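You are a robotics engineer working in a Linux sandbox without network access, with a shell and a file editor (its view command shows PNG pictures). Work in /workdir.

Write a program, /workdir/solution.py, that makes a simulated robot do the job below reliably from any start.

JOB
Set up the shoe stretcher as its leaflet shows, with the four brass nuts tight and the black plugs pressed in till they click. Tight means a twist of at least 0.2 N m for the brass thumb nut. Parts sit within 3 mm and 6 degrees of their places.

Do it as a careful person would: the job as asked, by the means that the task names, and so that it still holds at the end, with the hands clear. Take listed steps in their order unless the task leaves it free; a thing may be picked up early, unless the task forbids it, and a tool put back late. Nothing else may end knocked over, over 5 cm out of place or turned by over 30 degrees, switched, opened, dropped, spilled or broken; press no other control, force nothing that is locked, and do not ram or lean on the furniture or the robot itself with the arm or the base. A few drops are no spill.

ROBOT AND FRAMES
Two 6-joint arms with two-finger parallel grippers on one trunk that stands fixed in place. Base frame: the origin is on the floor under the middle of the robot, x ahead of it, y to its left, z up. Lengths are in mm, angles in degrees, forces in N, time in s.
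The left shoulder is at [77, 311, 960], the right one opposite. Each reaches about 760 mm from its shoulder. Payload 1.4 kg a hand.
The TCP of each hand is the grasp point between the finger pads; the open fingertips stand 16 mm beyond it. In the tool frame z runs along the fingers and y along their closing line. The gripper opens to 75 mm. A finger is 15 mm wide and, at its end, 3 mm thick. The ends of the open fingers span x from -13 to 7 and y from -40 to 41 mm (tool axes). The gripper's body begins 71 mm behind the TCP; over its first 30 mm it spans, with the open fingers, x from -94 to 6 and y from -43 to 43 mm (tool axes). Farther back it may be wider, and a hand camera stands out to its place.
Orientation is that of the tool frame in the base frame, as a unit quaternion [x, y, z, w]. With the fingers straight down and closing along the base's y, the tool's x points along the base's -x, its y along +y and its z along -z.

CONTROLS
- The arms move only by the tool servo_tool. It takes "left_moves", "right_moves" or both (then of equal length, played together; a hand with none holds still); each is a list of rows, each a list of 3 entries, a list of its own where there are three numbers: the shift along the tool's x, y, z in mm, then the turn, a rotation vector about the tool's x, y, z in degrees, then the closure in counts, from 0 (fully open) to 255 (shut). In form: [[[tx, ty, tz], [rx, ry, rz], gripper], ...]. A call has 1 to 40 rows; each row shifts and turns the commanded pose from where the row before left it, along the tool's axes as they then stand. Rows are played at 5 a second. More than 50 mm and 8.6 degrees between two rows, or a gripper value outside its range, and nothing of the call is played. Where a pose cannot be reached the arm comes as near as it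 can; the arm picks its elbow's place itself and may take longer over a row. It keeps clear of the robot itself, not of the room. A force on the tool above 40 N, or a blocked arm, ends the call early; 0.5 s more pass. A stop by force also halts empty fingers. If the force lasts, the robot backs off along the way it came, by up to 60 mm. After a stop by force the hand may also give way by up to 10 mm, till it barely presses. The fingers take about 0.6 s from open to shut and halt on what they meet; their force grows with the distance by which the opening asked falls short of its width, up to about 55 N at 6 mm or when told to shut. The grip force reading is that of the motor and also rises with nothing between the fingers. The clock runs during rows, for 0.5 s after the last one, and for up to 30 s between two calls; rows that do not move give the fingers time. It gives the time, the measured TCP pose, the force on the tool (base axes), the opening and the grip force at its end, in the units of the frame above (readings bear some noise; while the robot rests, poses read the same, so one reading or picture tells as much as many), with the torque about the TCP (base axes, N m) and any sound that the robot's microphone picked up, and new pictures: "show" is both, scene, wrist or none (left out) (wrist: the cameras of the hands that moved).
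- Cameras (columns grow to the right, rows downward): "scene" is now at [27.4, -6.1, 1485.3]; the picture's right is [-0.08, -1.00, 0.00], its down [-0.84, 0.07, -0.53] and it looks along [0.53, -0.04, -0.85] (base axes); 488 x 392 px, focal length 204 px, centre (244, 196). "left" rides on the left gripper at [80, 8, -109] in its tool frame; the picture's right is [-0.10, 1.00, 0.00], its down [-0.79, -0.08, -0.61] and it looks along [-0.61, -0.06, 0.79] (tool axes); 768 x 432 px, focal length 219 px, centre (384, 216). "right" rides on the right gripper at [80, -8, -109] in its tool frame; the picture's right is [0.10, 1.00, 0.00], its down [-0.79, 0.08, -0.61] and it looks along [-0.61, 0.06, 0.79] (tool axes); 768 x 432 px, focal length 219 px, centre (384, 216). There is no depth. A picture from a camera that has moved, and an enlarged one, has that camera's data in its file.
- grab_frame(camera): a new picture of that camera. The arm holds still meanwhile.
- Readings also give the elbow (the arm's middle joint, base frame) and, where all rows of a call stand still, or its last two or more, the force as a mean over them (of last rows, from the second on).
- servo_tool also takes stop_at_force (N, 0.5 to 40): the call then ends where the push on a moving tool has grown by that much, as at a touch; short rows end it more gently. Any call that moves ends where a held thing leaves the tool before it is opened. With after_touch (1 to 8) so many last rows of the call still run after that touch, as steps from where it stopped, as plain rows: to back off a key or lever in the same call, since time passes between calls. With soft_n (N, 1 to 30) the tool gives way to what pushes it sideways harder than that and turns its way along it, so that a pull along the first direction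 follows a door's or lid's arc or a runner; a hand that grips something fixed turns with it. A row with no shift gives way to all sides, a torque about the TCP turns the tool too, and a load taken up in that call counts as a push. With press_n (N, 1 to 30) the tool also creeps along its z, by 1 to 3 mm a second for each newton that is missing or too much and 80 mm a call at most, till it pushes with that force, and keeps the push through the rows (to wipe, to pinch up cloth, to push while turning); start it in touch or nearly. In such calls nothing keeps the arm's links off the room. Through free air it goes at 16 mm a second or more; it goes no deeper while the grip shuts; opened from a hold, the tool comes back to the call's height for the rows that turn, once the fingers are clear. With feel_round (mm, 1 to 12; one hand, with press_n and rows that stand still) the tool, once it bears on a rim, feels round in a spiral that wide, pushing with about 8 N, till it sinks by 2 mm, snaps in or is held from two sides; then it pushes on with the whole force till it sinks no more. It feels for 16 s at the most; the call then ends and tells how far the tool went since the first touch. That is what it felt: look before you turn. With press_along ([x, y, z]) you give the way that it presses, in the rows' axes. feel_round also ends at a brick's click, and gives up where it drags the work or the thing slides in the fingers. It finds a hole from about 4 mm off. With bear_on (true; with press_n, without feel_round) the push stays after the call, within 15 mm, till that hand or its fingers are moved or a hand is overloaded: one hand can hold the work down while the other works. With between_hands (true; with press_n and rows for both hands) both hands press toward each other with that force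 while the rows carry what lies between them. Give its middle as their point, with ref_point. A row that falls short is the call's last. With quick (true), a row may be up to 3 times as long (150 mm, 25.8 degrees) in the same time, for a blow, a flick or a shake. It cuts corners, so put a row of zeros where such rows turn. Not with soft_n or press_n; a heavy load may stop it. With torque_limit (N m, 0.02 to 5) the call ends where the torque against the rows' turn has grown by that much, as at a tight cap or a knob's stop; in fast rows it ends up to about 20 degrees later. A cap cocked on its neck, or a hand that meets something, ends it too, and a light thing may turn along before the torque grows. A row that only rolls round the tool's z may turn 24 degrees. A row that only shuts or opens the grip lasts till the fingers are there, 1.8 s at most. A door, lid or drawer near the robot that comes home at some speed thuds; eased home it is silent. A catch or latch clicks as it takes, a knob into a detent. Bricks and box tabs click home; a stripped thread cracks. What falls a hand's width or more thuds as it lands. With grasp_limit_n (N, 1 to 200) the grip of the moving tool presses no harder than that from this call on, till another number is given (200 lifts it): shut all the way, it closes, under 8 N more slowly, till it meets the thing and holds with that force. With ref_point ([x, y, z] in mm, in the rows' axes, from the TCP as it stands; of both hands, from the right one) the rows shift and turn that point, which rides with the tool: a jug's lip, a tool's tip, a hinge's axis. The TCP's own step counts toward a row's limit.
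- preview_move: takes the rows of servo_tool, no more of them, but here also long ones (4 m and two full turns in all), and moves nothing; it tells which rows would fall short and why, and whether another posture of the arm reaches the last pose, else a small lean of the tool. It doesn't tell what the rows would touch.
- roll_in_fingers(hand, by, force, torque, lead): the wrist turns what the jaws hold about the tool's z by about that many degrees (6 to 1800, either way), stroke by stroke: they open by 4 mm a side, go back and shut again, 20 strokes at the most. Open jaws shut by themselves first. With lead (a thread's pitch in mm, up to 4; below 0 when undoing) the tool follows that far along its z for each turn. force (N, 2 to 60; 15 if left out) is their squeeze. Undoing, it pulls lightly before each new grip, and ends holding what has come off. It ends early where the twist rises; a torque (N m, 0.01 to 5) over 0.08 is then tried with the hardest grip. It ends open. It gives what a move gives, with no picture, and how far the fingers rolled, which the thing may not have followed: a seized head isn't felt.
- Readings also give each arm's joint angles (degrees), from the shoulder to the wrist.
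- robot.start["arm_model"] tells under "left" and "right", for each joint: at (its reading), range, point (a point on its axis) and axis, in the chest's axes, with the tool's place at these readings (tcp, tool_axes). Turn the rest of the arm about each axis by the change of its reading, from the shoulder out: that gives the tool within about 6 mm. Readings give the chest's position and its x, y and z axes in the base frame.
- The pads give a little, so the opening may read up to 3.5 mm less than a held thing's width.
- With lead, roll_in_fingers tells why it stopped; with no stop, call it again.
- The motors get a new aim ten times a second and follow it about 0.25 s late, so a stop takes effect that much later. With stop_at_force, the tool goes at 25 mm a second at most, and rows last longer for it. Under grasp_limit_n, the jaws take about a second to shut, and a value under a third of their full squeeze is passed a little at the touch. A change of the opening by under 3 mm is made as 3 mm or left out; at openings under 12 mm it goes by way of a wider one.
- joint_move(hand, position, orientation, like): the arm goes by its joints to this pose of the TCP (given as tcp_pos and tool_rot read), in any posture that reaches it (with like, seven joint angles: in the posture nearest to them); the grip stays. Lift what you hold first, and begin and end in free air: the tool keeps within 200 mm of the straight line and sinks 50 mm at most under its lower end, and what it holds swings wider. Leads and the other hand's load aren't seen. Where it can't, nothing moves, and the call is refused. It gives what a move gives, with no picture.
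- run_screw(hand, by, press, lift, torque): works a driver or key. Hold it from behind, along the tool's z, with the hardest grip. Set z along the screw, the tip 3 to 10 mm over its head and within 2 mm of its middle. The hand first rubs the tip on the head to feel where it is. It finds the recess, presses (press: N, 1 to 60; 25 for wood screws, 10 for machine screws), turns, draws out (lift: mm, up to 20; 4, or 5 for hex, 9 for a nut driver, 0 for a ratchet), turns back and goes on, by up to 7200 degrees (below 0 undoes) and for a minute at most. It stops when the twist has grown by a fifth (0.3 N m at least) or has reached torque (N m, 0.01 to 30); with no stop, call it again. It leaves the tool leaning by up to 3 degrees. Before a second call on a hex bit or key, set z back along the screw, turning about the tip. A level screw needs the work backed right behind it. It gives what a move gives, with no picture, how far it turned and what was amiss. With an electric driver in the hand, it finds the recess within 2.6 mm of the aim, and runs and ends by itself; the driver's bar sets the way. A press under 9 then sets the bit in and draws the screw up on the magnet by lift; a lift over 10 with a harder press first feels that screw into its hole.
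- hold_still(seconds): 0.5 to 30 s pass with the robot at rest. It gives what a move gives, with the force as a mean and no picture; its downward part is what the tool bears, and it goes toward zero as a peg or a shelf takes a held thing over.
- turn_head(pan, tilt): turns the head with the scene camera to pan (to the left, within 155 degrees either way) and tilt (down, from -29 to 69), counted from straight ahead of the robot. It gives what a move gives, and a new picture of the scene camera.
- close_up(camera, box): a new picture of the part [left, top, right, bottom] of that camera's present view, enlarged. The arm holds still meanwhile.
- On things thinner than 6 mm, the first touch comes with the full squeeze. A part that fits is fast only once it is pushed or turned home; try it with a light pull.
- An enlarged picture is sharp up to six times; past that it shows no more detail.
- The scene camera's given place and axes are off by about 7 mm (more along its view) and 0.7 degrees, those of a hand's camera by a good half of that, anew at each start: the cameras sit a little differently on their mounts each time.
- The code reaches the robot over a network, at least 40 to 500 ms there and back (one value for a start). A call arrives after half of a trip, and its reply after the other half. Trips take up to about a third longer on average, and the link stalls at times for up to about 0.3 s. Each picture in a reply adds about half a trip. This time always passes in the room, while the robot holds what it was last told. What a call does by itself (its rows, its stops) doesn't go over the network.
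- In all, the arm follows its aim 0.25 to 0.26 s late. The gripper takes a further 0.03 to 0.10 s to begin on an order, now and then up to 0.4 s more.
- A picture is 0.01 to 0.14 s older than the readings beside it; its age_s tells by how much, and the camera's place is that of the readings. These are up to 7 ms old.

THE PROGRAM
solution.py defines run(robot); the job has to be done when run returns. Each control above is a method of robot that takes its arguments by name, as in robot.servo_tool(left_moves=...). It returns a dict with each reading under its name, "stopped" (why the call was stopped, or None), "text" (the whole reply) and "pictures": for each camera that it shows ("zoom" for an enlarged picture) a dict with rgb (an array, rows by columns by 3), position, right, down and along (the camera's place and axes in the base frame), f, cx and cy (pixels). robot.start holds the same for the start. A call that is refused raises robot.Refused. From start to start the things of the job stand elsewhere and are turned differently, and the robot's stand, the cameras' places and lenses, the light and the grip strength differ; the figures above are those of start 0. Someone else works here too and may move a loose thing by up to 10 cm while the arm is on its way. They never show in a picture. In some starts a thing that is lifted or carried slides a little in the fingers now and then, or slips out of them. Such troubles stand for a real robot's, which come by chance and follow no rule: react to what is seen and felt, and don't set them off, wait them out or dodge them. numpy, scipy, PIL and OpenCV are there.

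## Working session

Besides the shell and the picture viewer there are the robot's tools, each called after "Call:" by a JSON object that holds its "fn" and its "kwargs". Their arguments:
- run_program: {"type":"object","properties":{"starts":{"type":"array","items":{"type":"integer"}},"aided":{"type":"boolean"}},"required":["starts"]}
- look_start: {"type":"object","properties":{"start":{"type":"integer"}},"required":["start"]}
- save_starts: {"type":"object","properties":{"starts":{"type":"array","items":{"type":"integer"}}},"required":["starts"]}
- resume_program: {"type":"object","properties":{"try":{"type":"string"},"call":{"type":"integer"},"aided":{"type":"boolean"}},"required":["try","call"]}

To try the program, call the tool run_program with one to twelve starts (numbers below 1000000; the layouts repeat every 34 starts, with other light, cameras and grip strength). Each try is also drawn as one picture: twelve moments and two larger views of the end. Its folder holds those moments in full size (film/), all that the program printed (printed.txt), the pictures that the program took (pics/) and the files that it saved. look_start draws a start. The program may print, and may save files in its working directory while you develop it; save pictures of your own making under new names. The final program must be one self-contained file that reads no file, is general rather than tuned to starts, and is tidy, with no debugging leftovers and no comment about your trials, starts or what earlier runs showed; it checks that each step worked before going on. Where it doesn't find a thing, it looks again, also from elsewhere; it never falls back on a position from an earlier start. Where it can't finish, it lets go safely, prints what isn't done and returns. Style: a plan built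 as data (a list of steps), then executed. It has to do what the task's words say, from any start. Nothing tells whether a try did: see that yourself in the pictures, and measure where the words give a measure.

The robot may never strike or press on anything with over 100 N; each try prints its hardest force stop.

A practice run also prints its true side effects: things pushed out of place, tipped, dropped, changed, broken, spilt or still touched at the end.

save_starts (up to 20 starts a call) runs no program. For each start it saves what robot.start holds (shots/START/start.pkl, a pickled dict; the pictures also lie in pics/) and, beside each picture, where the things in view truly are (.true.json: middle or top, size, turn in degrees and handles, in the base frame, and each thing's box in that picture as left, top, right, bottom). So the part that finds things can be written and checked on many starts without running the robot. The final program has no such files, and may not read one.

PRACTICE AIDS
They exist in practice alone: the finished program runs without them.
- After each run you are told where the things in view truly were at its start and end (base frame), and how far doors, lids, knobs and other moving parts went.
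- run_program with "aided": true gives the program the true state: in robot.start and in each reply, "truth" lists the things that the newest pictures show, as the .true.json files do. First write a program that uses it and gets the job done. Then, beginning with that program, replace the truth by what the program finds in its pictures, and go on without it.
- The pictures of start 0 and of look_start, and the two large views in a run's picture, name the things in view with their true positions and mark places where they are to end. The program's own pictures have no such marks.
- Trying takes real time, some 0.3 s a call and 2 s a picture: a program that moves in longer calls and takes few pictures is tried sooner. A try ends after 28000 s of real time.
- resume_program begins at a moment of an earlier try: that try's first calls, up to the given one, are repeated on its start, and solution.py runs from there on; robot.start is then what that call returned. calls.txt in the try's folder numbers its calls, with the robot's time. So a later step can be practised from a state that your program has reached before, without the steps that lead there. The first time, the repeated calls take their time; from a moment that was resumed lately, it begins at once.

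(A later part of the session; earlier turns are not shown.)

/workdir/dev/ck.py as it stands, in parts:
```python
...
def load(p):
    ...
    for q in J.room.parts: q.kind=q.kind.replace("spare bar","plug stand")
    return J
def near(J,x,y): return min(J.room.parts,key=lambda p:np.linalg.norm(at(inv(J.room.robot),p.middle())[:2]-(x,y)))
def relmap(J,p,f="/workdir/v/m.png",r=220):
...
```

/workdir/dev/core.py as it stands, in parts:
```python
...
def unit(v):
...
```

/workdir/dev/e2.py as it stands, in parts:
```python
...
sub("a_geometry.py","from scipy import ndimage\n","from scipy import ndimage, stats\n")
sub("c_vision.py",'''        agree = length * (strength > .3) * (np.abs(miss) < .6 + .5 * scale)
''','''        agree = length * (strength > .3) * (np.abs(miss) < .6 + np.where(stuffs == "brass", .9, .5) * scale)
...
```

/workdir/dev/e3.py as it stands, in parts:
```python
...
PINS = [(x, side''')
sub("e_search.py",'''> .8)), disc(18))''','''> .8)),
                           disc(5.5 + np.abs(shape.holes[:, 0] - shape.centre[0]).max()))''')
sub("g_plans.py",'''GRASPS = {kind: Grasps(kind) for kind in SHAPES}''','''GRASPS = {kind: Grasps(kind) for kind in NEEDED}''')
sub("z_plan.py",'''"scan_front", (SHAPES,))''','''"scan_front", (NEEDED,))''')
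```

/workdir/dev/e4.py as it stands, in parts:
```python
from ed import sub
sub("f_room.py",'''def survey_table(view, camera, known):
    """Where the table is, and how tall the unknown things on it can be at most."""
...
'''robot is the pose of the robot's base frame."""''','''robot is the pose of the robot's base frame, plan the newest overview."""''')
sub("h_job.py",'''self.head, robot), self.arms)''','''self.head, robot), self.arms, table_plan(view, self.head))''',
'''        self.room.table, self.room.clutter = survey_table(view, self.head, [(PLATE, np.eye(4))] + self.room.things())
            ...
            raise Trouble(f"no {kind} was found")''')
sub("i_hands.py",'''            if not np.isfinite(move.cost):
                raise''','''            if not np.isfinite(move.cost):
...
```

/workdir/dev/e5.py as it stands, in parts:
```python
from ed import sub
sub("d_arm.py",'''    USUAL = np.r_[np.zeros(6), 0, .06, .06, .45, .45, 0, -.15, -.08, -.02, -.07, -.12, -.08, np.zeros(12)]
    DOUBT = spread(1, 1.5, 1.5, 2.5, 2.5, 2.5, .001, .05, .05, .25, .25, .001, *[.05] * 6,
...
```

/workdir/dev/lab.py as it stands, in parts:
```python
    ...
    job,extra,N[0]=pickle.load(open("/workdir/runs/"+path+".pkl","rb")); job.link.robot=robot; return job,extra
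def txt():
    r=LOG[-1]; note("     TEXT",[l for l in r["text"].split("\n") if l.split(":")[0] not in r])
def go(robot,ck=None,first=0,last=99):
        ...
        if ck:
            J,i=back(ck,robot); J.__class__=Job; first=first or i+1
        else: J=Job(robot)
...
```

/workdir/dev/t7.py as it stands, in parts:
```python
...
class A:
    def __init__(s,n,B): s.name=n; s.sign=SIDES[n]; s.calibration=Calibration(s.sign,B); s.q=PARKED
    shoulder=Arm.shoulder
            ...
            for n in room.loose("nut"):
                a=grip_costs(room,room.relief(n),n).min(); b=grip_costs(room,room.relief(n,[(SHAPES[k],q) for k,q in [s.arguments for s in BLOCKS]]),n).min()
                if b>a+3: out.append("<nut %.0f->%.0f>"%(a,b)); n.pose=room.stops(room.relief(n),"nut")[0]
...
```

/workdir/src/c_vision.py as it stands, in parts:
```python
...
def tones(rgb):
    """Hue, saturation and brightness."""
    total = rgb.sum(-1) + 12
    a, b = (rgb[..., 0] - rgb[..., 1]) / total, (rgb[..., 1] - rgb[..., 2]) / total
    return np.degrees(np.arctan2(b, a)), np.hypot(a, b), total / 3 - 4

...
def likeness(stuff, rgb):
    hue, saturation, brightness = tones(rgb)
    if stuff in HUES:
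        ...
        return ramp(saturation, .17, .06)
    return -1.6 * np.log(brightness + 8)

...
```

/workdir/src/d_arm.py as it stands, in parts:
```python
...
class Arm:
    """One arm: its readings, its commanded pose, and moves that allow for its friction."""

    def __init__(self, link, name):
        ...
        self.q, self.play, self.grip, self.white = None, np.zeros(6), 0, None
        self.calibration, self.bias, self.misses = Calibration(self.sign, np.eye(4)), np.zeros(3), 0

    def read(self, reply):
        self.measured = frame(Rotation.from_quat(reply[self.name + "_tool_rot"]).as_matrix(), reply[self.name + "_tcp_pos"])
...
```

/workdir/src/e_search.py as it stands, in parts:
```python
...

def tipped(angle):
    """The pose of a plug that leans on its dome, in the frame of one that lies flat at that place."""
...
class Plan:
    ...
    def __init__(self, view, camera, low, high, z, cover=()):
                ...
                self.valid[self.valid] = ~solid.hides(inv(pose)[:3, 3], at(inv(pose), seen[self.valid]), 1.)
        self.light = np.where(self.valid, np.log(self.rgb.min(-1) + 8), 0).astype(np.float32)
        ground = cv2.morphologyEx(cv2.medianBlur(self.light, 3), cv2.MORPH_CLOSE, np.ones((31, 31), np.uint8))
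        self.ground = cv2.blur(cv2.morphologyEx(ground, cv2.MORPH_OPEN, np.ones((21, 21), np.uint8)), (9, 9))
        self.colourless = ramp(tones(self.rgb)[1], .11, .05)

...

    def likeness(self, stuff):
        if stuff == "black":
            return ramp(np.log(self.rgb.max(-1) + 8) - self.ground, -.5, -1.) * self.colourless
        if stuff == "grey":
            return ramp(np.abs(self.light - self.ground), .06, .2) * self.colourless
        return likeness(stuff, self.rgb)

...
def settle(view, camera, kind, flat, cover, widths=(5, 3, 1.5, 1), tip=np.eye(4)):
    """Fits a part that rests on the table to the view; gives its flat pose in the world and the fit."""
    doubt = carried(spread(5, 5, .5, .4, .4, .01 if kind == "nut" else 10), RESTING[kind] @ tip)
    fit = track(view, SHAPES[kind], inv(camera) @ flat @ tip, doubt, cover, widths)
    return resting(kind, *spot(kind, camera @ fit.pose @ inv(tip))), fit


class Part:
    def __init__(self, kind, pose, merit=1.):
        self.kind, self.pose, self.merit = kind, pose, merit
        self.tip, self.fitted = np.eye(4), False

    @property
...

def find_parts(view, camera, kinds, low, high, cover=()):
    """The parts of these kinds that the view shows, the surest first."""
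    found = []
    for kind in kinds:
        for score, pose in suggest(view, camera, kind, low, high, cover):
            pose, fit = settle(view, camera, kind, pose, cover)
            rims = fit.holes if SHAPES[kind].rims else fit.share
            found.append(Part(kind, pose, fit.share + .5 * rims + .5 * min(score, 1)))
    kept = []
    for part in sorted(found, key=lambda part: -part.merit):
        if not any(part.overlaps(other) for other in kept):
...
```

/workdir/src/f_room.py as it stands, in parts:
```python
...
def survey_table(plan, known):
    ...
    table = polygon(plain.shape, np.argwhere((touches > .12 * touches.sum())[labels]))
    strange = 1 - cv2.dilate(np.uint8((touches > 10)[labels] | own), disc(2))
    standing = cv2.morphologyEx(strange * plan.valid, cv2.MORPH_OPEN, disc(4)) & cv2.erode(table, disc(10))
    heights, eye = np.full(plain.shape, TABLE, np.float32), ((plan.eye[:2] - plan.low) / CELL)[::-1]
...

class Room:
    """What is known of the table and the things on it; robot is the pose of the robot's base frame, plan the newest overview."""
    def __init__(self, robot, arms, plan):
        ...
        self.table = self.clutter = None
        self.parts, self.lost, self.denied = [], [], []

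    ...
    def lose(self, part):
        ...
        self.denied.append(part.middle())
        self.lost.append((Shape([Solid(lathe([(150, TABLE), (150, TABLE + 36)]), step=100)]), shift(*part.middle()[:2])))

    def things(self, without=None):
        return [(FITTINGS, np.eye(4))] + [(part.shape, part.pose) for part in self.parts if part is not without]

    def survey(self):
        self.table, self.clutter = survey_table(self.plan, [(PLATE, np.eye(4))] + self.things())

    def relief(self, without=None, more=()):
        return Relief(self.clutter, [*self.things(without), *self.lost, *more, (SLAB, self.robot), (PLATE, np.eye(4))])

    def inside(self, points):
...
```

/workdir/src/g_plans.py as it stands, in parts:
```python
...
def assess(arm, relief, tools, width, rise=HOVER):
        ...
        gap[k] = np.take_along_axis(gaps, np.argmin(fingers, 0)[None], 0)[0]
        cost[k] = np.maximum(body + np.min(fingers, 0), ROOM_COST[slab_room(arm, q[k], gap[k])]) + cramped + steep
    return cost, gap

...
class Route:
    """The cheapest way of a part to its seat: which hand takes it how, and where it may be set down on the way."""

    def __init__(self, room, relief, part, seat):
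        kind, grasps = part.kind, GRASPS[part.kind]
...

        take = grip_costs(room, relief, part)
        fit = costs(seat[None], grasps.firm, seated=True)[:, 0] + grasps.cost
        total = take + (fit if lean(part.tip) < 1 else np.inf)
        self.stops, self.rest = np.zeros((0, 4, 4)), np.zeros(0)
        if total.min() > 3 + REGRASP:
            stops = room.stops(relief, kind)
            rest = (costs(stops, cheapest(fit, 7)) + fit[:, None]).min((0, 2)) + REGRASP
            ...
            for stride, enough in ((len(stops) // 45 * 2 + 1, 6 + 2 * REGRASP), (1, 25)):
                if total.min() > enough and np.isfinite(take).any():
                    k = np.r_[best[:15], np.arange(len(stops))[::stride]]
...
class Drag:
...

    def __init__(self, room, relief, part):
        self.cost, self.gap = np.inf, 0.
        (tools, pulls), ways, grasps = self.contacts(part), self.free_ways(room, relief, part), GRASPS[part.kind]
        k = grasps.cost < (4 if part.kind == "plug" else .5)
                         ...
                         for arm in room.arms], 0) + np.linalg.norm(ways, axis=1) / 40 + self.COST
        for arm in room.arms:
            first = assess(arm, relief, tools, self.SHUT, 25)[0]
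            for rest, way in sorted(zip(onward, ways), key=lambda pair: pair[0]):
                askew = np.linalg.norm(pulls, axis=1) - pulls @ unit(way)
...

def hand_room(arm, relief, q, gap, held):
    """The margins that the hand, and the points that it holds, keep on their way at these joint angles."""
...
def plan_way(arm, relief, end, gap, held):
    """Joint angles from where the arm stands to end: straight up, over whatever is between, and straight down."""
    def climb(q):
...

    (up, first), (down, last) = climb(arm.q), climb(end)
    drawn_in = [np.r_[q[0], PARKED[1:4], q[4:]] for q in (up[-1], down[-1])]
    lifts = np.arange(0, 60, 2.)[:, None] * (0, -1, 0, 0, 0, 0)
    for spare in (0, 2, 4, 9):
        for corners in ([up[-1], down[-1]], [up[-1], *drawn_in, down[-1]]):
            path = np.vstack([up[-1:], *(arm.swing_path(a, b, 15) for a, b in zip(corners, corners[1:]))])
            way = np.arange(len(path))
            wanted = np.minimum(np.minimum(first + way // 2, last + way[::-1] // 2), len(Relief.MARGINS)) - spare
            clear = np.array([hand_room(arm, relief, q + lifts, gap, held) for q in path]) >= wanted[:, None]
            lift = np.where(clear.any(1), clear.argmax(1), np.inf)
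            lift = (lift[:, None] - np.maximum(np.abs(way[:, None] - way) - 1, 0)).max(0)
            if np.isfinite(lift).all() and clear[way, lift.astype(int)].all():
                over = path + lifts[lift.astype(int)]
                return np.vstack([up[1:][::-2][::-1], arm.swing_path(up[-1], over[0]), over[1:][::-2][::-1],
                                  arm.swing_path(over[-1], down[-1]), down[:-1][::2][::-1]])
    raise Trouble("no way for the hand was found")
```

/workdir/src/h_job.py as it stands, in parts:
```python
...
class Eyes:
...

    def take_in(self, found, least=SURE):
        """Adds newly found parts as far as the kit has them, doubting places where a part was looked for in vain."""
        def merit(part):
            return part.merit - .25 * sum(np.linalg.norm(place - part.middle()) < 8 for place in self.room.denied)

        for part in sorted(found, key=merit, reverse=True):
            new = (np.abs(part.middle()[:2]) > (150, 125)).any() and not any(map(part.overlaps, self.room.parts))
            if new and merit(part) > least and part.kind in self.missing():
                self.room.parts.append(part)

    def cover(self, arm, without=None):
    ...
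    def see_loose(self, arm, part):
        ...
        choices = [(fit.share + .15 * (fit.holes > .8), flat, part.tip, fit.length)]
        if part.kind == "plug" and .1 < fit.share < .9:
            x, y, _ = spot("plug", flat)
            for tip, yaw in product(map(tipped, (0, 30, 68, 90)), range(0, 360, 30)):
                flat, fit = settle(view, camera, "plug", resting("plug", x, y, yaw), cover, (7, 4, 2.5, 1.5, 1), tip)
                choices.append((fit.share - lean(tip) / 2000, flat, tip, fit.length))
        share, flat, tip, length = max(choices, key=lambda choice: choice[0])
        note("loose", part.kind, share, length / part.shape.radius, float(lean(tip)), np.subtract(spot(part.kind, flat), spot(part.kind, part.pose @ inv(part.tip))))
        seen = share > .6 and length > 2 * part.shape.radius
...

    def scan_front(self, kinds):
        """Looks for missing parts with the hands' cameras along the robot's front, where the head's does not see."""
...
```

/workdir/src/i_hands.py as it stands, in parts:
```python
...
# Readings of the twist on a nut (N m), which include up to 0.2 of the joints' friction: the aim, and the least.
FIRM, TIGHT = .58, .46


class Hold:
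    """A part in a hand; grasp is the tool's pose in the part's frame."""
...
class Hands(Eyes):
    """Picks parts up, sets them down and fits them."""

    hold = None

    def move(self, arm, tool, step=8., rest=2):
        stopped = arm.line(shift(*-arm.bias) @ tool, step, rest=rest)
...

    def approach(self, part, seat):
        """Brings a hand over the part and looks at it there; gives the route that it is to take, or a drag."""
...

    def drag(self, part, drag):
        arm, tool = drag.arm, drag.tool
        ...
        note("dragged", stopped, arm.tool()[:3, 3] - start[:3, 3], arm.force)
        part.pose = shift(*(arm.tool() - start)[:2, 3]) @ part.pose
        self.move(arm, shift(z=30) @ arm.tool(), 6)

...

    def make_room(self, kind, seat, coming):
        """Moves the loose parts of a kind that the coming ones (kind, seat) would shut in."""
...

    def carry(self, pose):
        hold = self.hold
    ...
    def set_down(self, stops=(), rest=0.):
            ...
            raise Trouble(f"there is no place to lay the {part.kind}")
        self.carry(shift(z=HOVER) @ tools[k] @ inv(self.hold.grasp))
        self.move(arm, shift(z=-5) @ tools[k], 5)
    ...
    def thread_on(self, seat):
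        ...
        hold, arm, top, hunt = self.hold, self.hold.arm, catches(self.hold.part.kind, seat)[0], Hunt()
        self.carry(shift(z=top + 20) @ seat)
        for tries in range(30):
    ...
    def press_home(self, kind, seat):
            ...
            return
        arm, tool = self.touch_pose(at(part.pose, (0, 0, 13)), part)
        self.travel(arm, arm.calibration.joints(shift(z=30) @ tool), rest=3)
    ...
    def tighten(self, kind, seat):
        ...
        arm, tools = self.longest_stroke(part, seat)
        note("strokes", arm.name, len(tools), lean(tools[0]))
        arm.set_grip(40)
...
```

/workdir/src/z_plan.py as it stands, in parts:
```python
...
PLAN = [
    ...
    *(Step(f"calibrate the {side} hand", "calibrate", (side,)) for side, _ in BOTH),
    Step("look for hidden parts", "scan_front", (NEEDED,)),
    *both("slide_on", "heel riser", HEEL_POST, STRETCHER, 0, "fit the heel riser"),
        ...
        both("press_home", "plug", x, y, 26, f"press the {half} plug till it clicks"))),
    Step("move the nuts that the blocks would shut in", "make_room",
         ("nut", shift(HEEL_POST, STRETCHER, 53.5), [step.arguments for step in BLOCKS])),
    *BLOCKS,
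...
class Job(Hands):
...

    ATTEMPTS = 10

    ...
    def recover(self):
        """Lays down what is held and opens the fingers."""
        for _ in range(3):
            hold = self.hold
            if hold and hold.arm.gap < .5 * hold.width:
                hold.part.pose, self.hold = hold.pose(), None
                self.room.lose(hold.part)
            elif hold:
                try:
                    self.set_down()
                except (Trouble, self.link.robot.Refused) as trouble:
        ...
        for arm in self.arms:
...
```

```bash
cd /workdir/dev; cat > e6.py <<'E'
from ed import sub
# ---- vision: black on coloured ground, raised parts
sub("c_vision.py",'''    return -1.6 * np.log(brightness + 8)''','''    return -1.6 * np.log(rgb.max(-1) + 8)''',
'''    hue, saturation, brightness = tones(rgb)''','''    hue, saturation = tones(rgb)''',
'''    """Hue, saturation and brightness."""''','''    """Hue and saturation."""''',
'''np.hypot(a, b), total / 3 - 4''','''np.hypot(a, b)''')
sub("e_search.py",
'''        ground = cv2.morphologyEx(cv2.medianBlur(self.light, 3), cv2.MORPH_CLOSE, np.ones((31, 31), np.uint8))
        self.ground = cv2.blur(cv2.morphologyEx(ground, cv2.MORPH_OPEN, np.ones((21, 21), np.uint8)), (9, 9))
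''','',
'''        self.light = np.where(self.valid, np.log(self.rgb.min(-1) + 8), 0).astype(np.float32)
''','',
'''    def likeness(self, stuff):
        if stuff == "black":
            return ramp(np.log(self.rgb.max(-1) + 8) - self.ground, -.5, -1.) * self.colourless
        if stuff == "grey":
            return ramp(np.abs(self.light - self.ground), .06, .2) * self.colourless
''','''    def contrast(self, brightness):
        """How much lighter each cell is than its wider surroundings, as a logarithm."""
        light = np.where(self.valid, np.log(brightness + 8), 0).astype(np.float32)
        ground = cv2.morphologyEx(cv2.medianBlur(light, 3), cv2.MORPH_CLOSE, np.ones((31, 31), np.uint8))
        return light - cv2.blur(cv2.morphologyEx(ground, cv2.MORPH_OPEN, np.ones((21, 21), np.uint8)), (9, 9))

    def likeness(self, stuff):
        if stuff == "black":
            on_colour = 1 - cv2.blur(self.colourless, (21, 21))
            return ramp(self.contrast(self.rgb.max(-1)) - .45 * on_colour, -.5, -1.) * self.colourless
        if stuff == "grey":
            return ramp(np.abs(self.contrast(self.rgb.min(-1))), .06, .2) * self.colourless
''',
'''    """Fits a part that rests on the table to the view; gives its flat pose in the world and the fit."""
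    doubt = carried(spread(5, 5, .5, .4, .4, .01 if kind == "nut" else 10), RESTING[kind] @ tip)
    fit = track(view, SHAPES[kind], inv(camera) @ flat @ tip, doubt, cover, widths)
    return resting(kind, *spot(kind, camera @ fit.pose @ inv(tip))), fit
''','''    """Fits a part that rests on the table, or raised on other things; gives its flat pose in the world and the fit."""
    raised = rise(kind, flat) > 1
    up, slant = (.5, .4) if not raised else (1.5, .4) if kind == "plug" else (4, 10)
    doubt = carried(spread(5, 5, up, slant, slant, .01 if kind == "nut" else 10), RESTING[kind] @ tip)
    fit = track(view, SHAPES[kind], inv(camera) @ flat @ tip, doubt, cover, widths)
    flat = camera @ fit.pose @ inv(tip)
    return flat if raised else resting(kind, *spot(kind, flat)), fit
''',
'''def tipped(angle):''','''def rise(kind, pose):
    """How far over the table a loose part lies."""
    return (pose @ inv(RESTING[kind]))[2, 3] - TABLE


def tipped(angle):''',
'''        self.tip, self.fitted = np.eye(4), False
''','''        self.tip, self.fitted, self.ambiguous = np.eye(4), False, kind == "plug"
''',
'''class Part:
''','''class Part:
    """A part of the kit. Tip is how it leans from lying flat; a plug is ambiguous until its two ends are told apart."""

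''',
'''def find_parts(view, camera, kinds, low, high, cover=()):
    """The parts of these kinds that the view shows, the surest first."""
    found = []
    for kind in kinds:
        for score, pose in suggest(view, camera, kind, low, high, cover):
            pose, fit = settle(view, camera, kind, pose, cover)
            rims = fit.holes if SHAPES[kind].rims else fit.share
            found.append(Part(kind, pose, fit.share + .5 * rims + .5 * min(score, 1)))
    kept = []
''','''def find_parts(view, camera, kinds, low, high, cover=(), rises=(0,), possible=lambda part: True):
    """The parts of these kinds that the view shows at about these heights over the table, the surest first."""
    found = []
    for kind in kinds:
        for (score, flat), height in product(suggest(view, camera, kind, low, high, cover), rises):
            ray = camera[:3, 3] - at(flat, SHAPES[kind].centre)
            pose, fit = settle(view, camera, kind, shift(*ray * height / ray[2]) @ flat, cover,
                               (9, 6, 4, 3, 1.5, 1) if height else (5, 3, 1.5, 1))
            rims = fit.holes if SHAPES[kind].rims else fit.share
            found.append(Part(kind, pose, fit.share + .5 * rims + .5 * min(score, 1) - .12 * (height > 0)))
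    found, kept = filter(possible, found), []
''')
# ---- room
sub("f_room.py",
'''    strange = 1 - cv2.dilate(np.uint8((touches > 10)[labels] | own), disc(2))
''','''    bare = ndimage.binary_dilation((touches > 10)[labels], iterations=15, mask=plain | own)
    strange = 1 - cv2.dilate(np.uint8(bare | own), disc(2))
''',
'''        self.parts, self.lost, self.denied = [], [], []''','''        self.parts, self.lost, self.denied = [], [], []''',
'''        self.lost.append((Shape([Solid(lathe([(150, TABLE), (150, TABLE + 36)]), step=100)]), shift(*part.middle()[:2])))

    def things(self, without=None):
        return [(FITTINGS, np.eye(4))] + [(part.shape, part.pose) for part in self.parts if part is not without]
''','''        self.lost.append(part.middle())

    def things(self, *without):
        return [(PLATE, np.eye(4)), (FITTINGS, np.eye(4))] + [(part.shape, part.pose) for part in self.parts if part not in without]
''',
'''survey_table(self.plan, [(PLATE, np.eye(4))] + self.things())''','''survey_table(self.plan, self.things())''',
'''    def relief(self, without=None, more=()):
        return Relief(self.clutter, [*self.things(without), *self.lost, *more, (SLAB, self.robot), (PLATE, np.eye(4))])
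''','''    def relief(self, *without, more=()):
        return Relief(self.clutter, [*self.things(*without), *more, *(zone(place, 150) for place in self.lost), (SLAB, self.robot)])

    def possible(self, *without):
        """A test of whether a newly found part lies clear of the known ones and has something to rest on."""
        def test(part):
            points = at(part.pose, np.vstack([SURFACES[part.kind], part.shape.centre]))
            over = points[:, 2] - relief.heights.ravel()[relief.cells(points)] / 10
            return over[-1] > 0 and over.min() < 5 and not any(part.overlaps(other) for other in self.parts if other not in without)

        relief = Relief(np.full(self.plan.valid.shape, TABLE), self.things(*without))
        return test
''',
'''class Room:''','''def zone(place, radius):
    """A round patch of the table, as high as the tallest part, to be kept clear of."""
    return Shape([Solid(lathe([(radius, TABLE), (radius, TABLE + 36)]), step=100)]), shift(*place[:2])


class Room:''')
sub("d_arm.py",'''np.eye(4)), np.zeros(3), 0
''','''np.eye(4)), np.zeros(3), 0
        self.shunned = []
''','''    """One arm: its readings, its commanded pose, and moves that allow for its friction."""''',
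'''    """One arm: its readings, its commanded pose, moves that allow for its friction, and tool poses that have failed."""''')
# ---- plans
sub("g_plans.py",
'''        cost[k] = np.maximum(body + np.min(fingers, 0), ROOM_COST[slab_room(arm, q[k], gap[k])]) + cramped + steep
''','''        slab = ROOM_COST[slab_room(arm, q[k] + lag(arm.sign, q[k], np.tanh(2 * (q[k] - above[k]))), gap[k])]
        cost[k] = np.maximum(body + np.min(fingers, 0), slab) + cramped + steep
    for failed in arm.shunned:
        like = (tools[..., :3, :3] * failed[:3, :3]).sum((-1, -2)) > 1 + 2 * np.cos(np.radians(20))
        cost += 3 * (like & (np.linalg.norm((tools - failed)[..., :3, 3], axis=-1) < 25))
''',
'''    """The cheapest way of a part to its seat: which hand takes it how, and where it may be set down on the way."""

    def __init__(self, room, relief, part, seat):''','''    """The cheapest way of a part to its goal: which hand takes it how, and where it may be set down on the way.

    The goal is a seat, or several places on the table. Reluctance is an added cost for each arm."""

    def __init__(self, room, relief, part, goal, reluctance=(0, 0)):''',
'''        take = grip_costs(room, relief, part)
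        fit = costs(seat[None], grasps.firm, seated=True)[:, 0] + grasps.cost
        total = take + (fit if lean(part.tip) < 1 else np.inf)
        self.stops, self.rest = np.zeros((0, 4, 4)), np.zeros(0)
        if total.min() > 3 + REGRASP:
''','''        take = grip_costs(room, relief, part) + np.array(reluctance)[:, None]
        if goal.ndim == 3:
            self.stops, self.rest = goal, costs(goal, grasps.firm & (grasps.cost < .3)).min((0, 2))
            total = take + laying()
        else:
            self.stops, self.rest = np.zeros((0, 4, 4)), np.zeros(0)
            fit = costs(goal[None], grasps.firm, seated=True)[:, 0] + grasps.cost
            total = take + (fit if lean(part.tip) < 1 else np.inf)
        if goal.ndim == 2 and total.min() > 3 + REGRASP and np.isfinite(take).any():
''',
'''                if total.min() > enough and np.isfinite(take).any():''','''                if total.min() > enough:''',
'''    def __init__(self, room, relief, part):
        self.cost, self.gap = np.inf, 0.''','''    def __init__(self, room, relief, part, reluctance=(0, 0)):
        self.cost, self.gap = np.inf, 0.''',
'''        for arm in room.arms:
            first = assess(arm, relief, tools, self.SHUT, 25)[0]
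            for rest, way in sorted(zip(onward, ways), key=lambda pair: pair[0]):''','''        for arm, added in zip(room.arms, reluctance):
            first = assess(arm, relief, tools, self.SHUT, 25)[0]
            for rest, way in sorted(zip(onward + added, ways), key=lambda pair: pair[0]):''',
'''def hand_room(''','''def best_move(room, relief, part, goal, reluctance=(0, 0)):
    route = Route(room, relief, part, goal, reluctance)
    if route.cost < Drag.COST + 4 + 4 * (part.kind == "plug") or rise(part.kind, part.pose @ inv(part.tip)) > 1:
        return route
    return min(route, Drag(room, relief, part, reluctance), key=lambda move: move.cost)


def in_the_way(room, part, seat, cost):
    """The loose parts without which a part could be brought to its seat for clearly less than this cost."""
    def distance(other):
        return np.linalg.norm(other.middle() - part.middle()) - other.shape.radius

    def cost_without(others):
        return best_move(room, room.relief(part, *others), part, seat).cost

    near = [other for kind in NEEDED for other in room.loose(kind) if other is not part and distance(other) < 200]
    least = cost_without(near)
    if not least < cost - 6:
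        return []
    for other in sorted(near, key=distance, reverse=True):
        if len(near) > 1 and cost_without(set(near) - {other}) < least + 2.5:
            near.remove(other)
    return near


def hand_room(''',
'''straight up, over whatever is between, and straight down."""''','''straight up, low over or round whatever is between, and straight down."""''',
'''    (up, first), (down, last) = climb(arm.q), climb(end)
    drawn_in = [np.r_[q[0], PARKED[1:4], q[4:]] for q in (up[-1], down[-1])]
    lifts = np.arange(0, 60, 2.)[:, None] * (0, -1, 0, 0, 0, 0)
    for spare in (0, 2, 4, 9):
        for corners in ([up[-1], down[-1]], [up[-1], *drawn_in, down[-1]]):
            path = np.vstack([up[-1:], *(arm.swing_path(a, b, 15) for a, b in zip(corners, corners[1:]))])
            way = np.arange(len(path))
            wanted = np.minimum(np.minimum(first + way // 2, last + way[::-1] // 2), len(Relief.MARGINS)) - spare
            clear = np.array([hand_room(arm, relief, q + lifts, gap, held) for q in path]) >= wanted[:, None]
            lift = np.where(clear.any(1), clear.argmax(1), np.inf)
            lift = (lift[:, None] - np.maximum(np.abs(way[:, None] - way) - 1, 0)).max(0)
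            if np.isfinite(lift).all() and clear[way, lift.astype(int)].all():
                over = path + lifts[lift.astype(int)]
                return np.vstack([up[1:][::-2][::-1], arm.swing_path(up[-1], over[0]), over[1:][::-2][::-1],
                                  arm.swing_path(over[-1], down[-1]), down[:-1][::2][::-1]])
    raise''','''    def drawn_in(q, radius):
        tool = arm.calibration.frames(q)[6]
        inward = (arm.shoulder() - tool[:3, 3]) * (1, 1, 0)
        nearer = arm.calibration.joints(shift(*inward * max(1 - radius / np.linalg.norm(inward), 0)) @ tool)
        return nearer if within(nearer, 5) else q

    def cross(corners, spare):
        """The way through these corners, lifted by the shoulder where it has to be, and its greatest height."""
        lifts = np.arange(0, 60, 2.)[:, None] * (0, -1, 0, 0, 0, 0)
        path = np.vstack([corners[:1], *(arm.swing_path(a, b, 15) for a, b in zip(corners, corners[1:]))])
        way = np.arange(len(path))
        wanted = np.minimum(np.minimum(first + way // 2, last + way[::-1] // 2), len(Relief.MARGINS)) - spare
        clear = np.array([hand_room(arm, relief, q + lifts, gap, held) for q in path]) >= wanted[:, None]
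        lift = np.where(clear.any(1), clear.argmax(1), np.inf)
        lift = (lift[:, None] - np.maximum(np.abs(way[:, None] - way) - 1, 0)).max(0)
        if not (np.isfinite(lift).all() and clear[way, lift.astype(int)].all()):
            return None, np.inf
        path = path + lifts[lift.astype(int)]
        return path, arm.calibration.frames(path)[6][:, 2, 3].max()

    (up, first), (down, last) = climb(arm.q), climb(end)
    ends = np.array([up[-1], down[-1]])
    low = max(arm.calibration.frames(ends)[6][:, 2, 3].max() + 20, 125)
    detours = [[], *([drawn_in(q, radius) for q in ends] for radius in (500, 420, 340)), [np.r_[q[0], PARKED[1:4], q[4:]] for q in ends]]
    for spare in (0, 2, 4, 9):
        over, least = None, np.inf
        for detour in detours:
            path, height = cross(np.array([ends[0], *detour, ends[1]]), spare) if least > low else (None, np.inf)
            if height < least - 15:
                over, least = path, height
        if over is not None:
            return np.vstack([up[1:][::-2][::-1], arm.swing_path(up[-1], over[0]), over[1:][::-2][::-1],
                              arm.swing_path(over[-1], down[-1]), down[:-1][::2][::-1]])
    raise''')
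# ---- eyes
s=open("/workdir/src/h_job.py").read()
a=s.index("    def scan_front(self, kinds):")
s=s[:a]+'''    def find_round(self, arm, point, kinds, *without):
        """The parts that a hand's camera finds round a point, on the table or on other things."""
        view = arm.look(point + box((-140, 140), (-140, 140), (0,)))
        return find_parts(view, arm.camera(), kinds, point[:2] - 125, point[:2] + 125, self.cover(arm)[:2],
                          (0, 9, 17, 29, 43), self.room.possible(*without))

    def find_again(self, part):
        """Looks for a part from high over the place where it was; tells whether it has moved."""
        place = part.middle()
        arm = self.look_over(place)
        if not (arm and self.see_loose(arm, part)):
            found = self.find_round(arm, place, [part.kind], part) if arm else []
            note("round", [(round(x.merit, 2), x.middle() - place) for x in found[:3]])
            if found:
                part.pose, part.tip, part.ambiguous = found[0].pose, found[0].tip, found[0].ambiguous
            if not found or not self.see_loose(arm, part):
                self.room.lose(part)
                raise Trouble(f"the {part.kind} is not where it was")
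        return np.linalg.norm(part.middle() - place) > 10

    def scan(self, places):
        """Looks for missing parts round these places with the hands' cameras."""
        found = []
        for x, y in places:
            point, kinds = np.array([x, y, TABLE]), [kind for kind in self.missing() if kind in NEEDED]
            arm = kinds and self.look_over(point)
            if arm:
                found += self.find_round(arm, point, kinds)
                self.take_in(found)
        self.room.survey()
        return found

    def scan_front(self):
        """Scans along the robot's front, where the head's camera does not see."""
        return self.scan(at(self.room.robot, box((200,), (0, -190, 190, -380, 380), (0,)))[:, :2])

    def search(self, kind):
        """Looks everywhere for missing parts; doubtful finds of this kind count only when there is no other."""
        view = self.overview()
        found = find_parts(view, self.head, self.missing(), *SEARCHED)
        self.take_in(found)
        places = [place[:2] for place in self.room.lost]
        self.room.plan, self.room.lost = table_plan(view, self.head), []
        self.room.survey()
        found += self.scan(places) + self.scan_front() + self.scan(box((-80, 70), (-70, 70), (0,))[:, :2])
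        self.take_in([part for part in found if part.kind == kind], SURE if self.room.loose(kind) else .85, 1)
        self.room.survey()
        if not self.room.loose(kind):
            self.room.denied = []
            raise Trouble(f"no {kind} was found")
'''
open("/workdir/src/h_job.py","w").write(s)
sub("h_job.py",
'''    def take_in(self, found, least=SURE):''','''    def take_in(self, found, least=SURE, most=99):''',
'''            return part.merit - .25 * sum(np.linalg.norm(place - part.middle()) < 8 for place in self.room.denied)

        for part in sorted(found, key=merit, reverse=True):
            new = (np.abs(part.middle()[:2]) > (150, 125)).any() and not any(map(part.overlaps, self.room.parts))
            if new and merit(part) > least and part.kind in self.missing():
                self.room.parts.append(part)
''','''            return part.merit - .55 * sum(np.linalg.norm((place - part.middle())[:2]) < 12 for place in self.room.denied)

        possible, count = self.room.possible(), len(self.room.parts)
        for part in sorted(found, key=merit, reverse=True):
            if merit(part) > least and part.kind in self.missing() and possible(part) and len(self.room.parts) < count + most:
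                self.room.parts.append(part)
''',
'''        if part.kind == "plug" and .1 < fit.share < .9:
            x, y, _ = spot("plug", flat)
            for tip, yaw in product(map(tipped, (0, 30, 68, 90)), range(0, 360, 30)):
                flat, fit = settle(view, camera, "plug", resting("plug", x, y, yaw), cover, (7, 4, 2.5, 1.5, 1), tip)
                choices.append((fit.share - lean(tip) / 2000, flat, tip, fit.length))
        share, flat, tip, length = max(choices, key=lambda choice: choice[0])
''','''        if part.kind == "plug" and fit.share > .1 and (fit.share < .9 or part.ambiguous):
            place, level = spot("plug", flat)[:2], shift(z=rise("plug", flat))
            for tip, yaw in product(map(tipped, (0, 30, 68, 90)), range(0, 360, 30)):
                flat, fit = settle(view, camera, "plug", level @ resting("plug", *place, yaw), cover, (7, 4, 2.5, 1.5, 1), tip)
                choices.append((fit.share - lean(tip) / 2000, flat, tip, fit.length))
        share, flat, tip, length = max(choices, key=lambda choice: choice[0])
        if len(choices) > 1:
            rival = max(other for other, a, b, _ in choices if (a @ b)[:3, 2] @ (flat @ tip)[:3, 2] < .5)
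            note("rival", rival)
            part.ambiguous = rival > share - .08
''')
# ---- hands
s=open("/workdir/src/i_hands.py").read()
a,b=s.index("    def approach(self, part, seat):"),s.index("    def drag(self, part, drag):")
s=s[:a]+'''    def approach(self, part, goal):
        """Brings a hand over the part and looks at it there; gives the route that it is to take, or a drag."""
        looked = None
        for looks in range(9):
            reluctance = [0 if looked in (None, arm) else 2.5 * looks for arm in self.arms]
            move = best_move(self.room, self.room.relief(part), part, goal, reluctance)
            note("route", part.kind, move.arm.name, move.cost, getattr(move, "way", None), getattr(move, "firm", None))
            if move.cost > AWKWARD and goal.ndim == 2 and looks < 5 and self.clear_round(part, goal, move.cost):
                looked = None
            elif not np.isfinite(move.cost):
                if not self.find_again(part) and looks:
                    raise Trouble(f"no way to grip the {part.kind} was found")
            elif looked is move.arm:
                self.aim = move.arm, move.tool
                return move
            else:
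                looked = move.arm if self.inspect(part, move) else None
        raise Trouble(f"no hand settled on the {part.kind}")

    def inspect(self, part, move):
        """Looks at a part with the hand that is to take it; tells whether that has settled where it lies."""
        arm, tool = self.aim = move.arm, move.tool
        arm.set_grip(max(move.gap, 25))
        heights = np.arange(HOVER + 90 * ramp(-tool[2, 0], .3, .82), 19, -10)
        back = unit((arm.shoulder() - part.middle()) * (1, 1, 0)) * 30 * ramp(arm.calibration.joints(tool)[2], 65, 35)
        q = arm.calibration.joints(shift(*back[:2], heights) @ tool)
        self.travel(arm, q[(hand_room(arm, self.room.relief(), q, arm.gap, NOTHING) > 0).argmax()], rest=3)
        if not self.see_loose(arm, part):
            return not self.find_again(part)
        if part.ambiguous:
            self.find_again(part)
            part.ambiguous = False
            return False
        return True

    def clear_round(self, part, seat, cost):
        """Moves one of the loose parts that keep the hands from a part; tells whether there was one."""
        others = in_the_way(self.room, part, seat, cost)
        note("in the way", [other.kind for other in others])
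        if others:
            other = min(others, key=lambda other: grip_costs(self.room, self.room.relief(other), other).min())
            self.move_aside(other, [zone(part.middle(), 190)])
        return bool(others)

    def move_aside(self, part, more):
        """Lays a loose part in a place that leaves room for these things (shape, pose)."""
        stops = self.room.stops(self.room.relief(part, more=more), part.kind)
        for _ in range(6 if len(stops) else 0):
            move = self.approach(part, stops)
            if isinstance(move, Route):
                self.pick(part, move)
                return self.set_down(move.stops, move.rest)
            self.drag(part, move)
        raise Trouble(f"the {part.kind} could not be moved aside")

'''+s[b:]
a,b=s.index("    def make_room(self, kind, seat, coming):"),s.index("    def carry(self, pose):")
s=s[:a]+'''    def make_room(self, kind, coming):
        """Moves the loose parts of a kind that the coming ones (kind, seat) would shut in."""
        if self.room.lost:
            self.search(kind)
        more = [(SHAPES[other], seat) for other, seat in coming]
        for part in self.room.loose(kind):
            now, later = (grip_costs(self.room, self.room.relief(part, more=things), part).min() for things in ((), more))
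            if later > now + 3:
                self.move_aside(part, more)

'''+s[b:]
open("/workdir/src/i_hands.py","w").write(s)
sub("i_hands.py",
'''    hold = None

    def move(''','''    hold = aim = None

    def move(''',
'''    """Picks parts up, sets them down and fits them."""''','''    """Picks parts up, sets them down and fits them; aim is the arm and tool pose being worked toward."""''',
'''FIRM, TIGHT = .58, .46
''','''FIRM, TIGHT = .58, .46
# The cost of a grasp above which it pays to move other parts out of its way.
AWKWARD = 19.
''',
'''        part.pose = shift(*(arm.tool() - start)[:2, 3]) @ part.pose
''','''        part.pose, part.ambiguous = shift(*(arm.tool() - start)[:2, 3]) @ part.pose, part.kind == "plug"
''',
'''        self.carry(shift(z=HOVER) @ tools[k] @ inv(self.hold.grasp))''','''        self.aim = arm, tools[k]
        self.carry(shift(z=HOVER) @ tools[k] @ inv(self.hold.grasp))''',
'''        self.carry(shift(z=top + 20) @ seat)''','''        self.aim = arm, seat @ hold.grasp
        self.carry(shift(z=top + 20) @ seat)''',
'''        arm, tool = self.touch_pose(''','''        arm, tool = self.aim = self.touch_pose(''',
'''        note("strokes",''','''        self.aim = arm, tools[0]
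        note("strokes",''')
sub("g_plans.py",'''        self.cost, self.gap = np.inf, 0.
''','''        self.cost, self.arm, self.gap = np.inf, room.arms[0], 0.
''')
sub("z_plan.py",'''"scan_front", (NEEDED,))''','''"scan_front", ())''',
'''"make_room",
         ("nut", shift(HEEL_POST, STRETCHER, 53.5), [step.arguments for step in BLOCKS])),''','''"make_room", ("nut", [step.arguments for step in BLOCKS])),''',
'''    ATTEMPTS = 10''','''    ATTEMPTS = 12''',
'''            try:
                getattr''','''            try:
                self.aim = None
                getattr''',
'''            hold = self.hold
            if hold and hold.arm.gap < .5 * hold.width:
                hold.part.pose, self.hold = hold.pose(), None
                self.room.lose(hold.part)
            elif hold:
''','''            hold = self.hold
            if hold and hold.arm.gap < .5 * hold.width:
                hold.part.pose, self.hold, self.aim = hold.pose(), None, None
                self.room.lose(hold.part)
            if self.aim:
                (arm, tool), self.aim = self.aim, None
                arm.shunned.append(tool)
            if self.hold:
''',
'''                    self.set_down()
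''','''                    self.set_down()
                    self.aim = None
''',
'''        """Lays down what is held and opens the fingers."""''','''        """Notes the pose that has failed, lays down what is held and opens the fingers."""''')
E
python3 e6.py; cd ..; python3 build.py; cd dev; sed -i 's/room.relief(n,\[(SHAPES/room.relief(n,more=[(SHAPES/' t7.py
python3 - <<'E'
import re
s=open("ck.py").read()
s=s.replace('''    return J
''','''    return upgrade(J)
''',1); open("ck.py","w").write(s)
s=open("lab.py").read()
s=s.replace('''def txt():''','''def upgrade(J):
    """bring an older checkpoint up to date"""
    for a in J.arms:
        if not hasattr(a,"shunned"): a.shunned=[]
        c=a.calibration
        if not hasattr(c,"tie"):
            k=Calibration(c.sign,c.base); k.views,k.finger_views=c.views,c.finger_views; [k.solve() for _ in range(4)]; a.calibration=k
    for p in J.room.parts:
        p.kind=p.kind.replace("spare bar","plug stand")
        if not hasattr(p,"ambiguous"): p.ambiguous=p.kind=="plug"
    return J
def txt():''').replace("J.__class__=Job;","J.__class__=Job; upgrade(J);")
open("lab.py","w").write(s)
E
sed -i 's/s.q=PARKED$/s.q=PARKED; s.shunned=[]/' t7.py
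cat > t19.py <<'E'
from ck import *
for ck,xy,step in (("051_start1/ck/s6",(761,-217),7),("051_start6/ck/s17",(264,108),18),("051_start3/ck/s4",(201,176),5)):
    J=load(ck); p=near(J,*xy); S=PLAN[step].arguments[1]; t=time.time()
    if "start6" in ck:
        J0=load("051_start6/ck/s3"); J0.room.survey(); J.room.clutter=J0.room.clutter
    m=best_move(J.room,J.room.relief(p),p,S); print(ck,p.kind,type(m).__name__,m.cost,time.time()-t)
    if np.isfinite(m.cost): print(m.arm.name,m.arm.calibration.joints(m.tool),m.gap)
    if m.cost>AWKWARD: print([(o.kind,o.middle()) for o in in_the_way(J.room,p,S,m.cost)],time.time()-t)
E
python3 t19.py
```

```text
051_start1/ck/s6 wedge Route inf 0.19546890258789062
[] 0.4042088985443115
051_start6/ck/s17 plug Route 20.210620559718134 0.8672449588775635
right [  66.4   66.4   50.7   78.3   84.2 -114.1] 37.0803156968241
[] 1.973252296447754
051_start3/ck/s4 heel riser Route 11.52172294652113 0.4706385135650635
right [ 62.4  54.   81.3  39.3  73.5 108.6] 75.0
```

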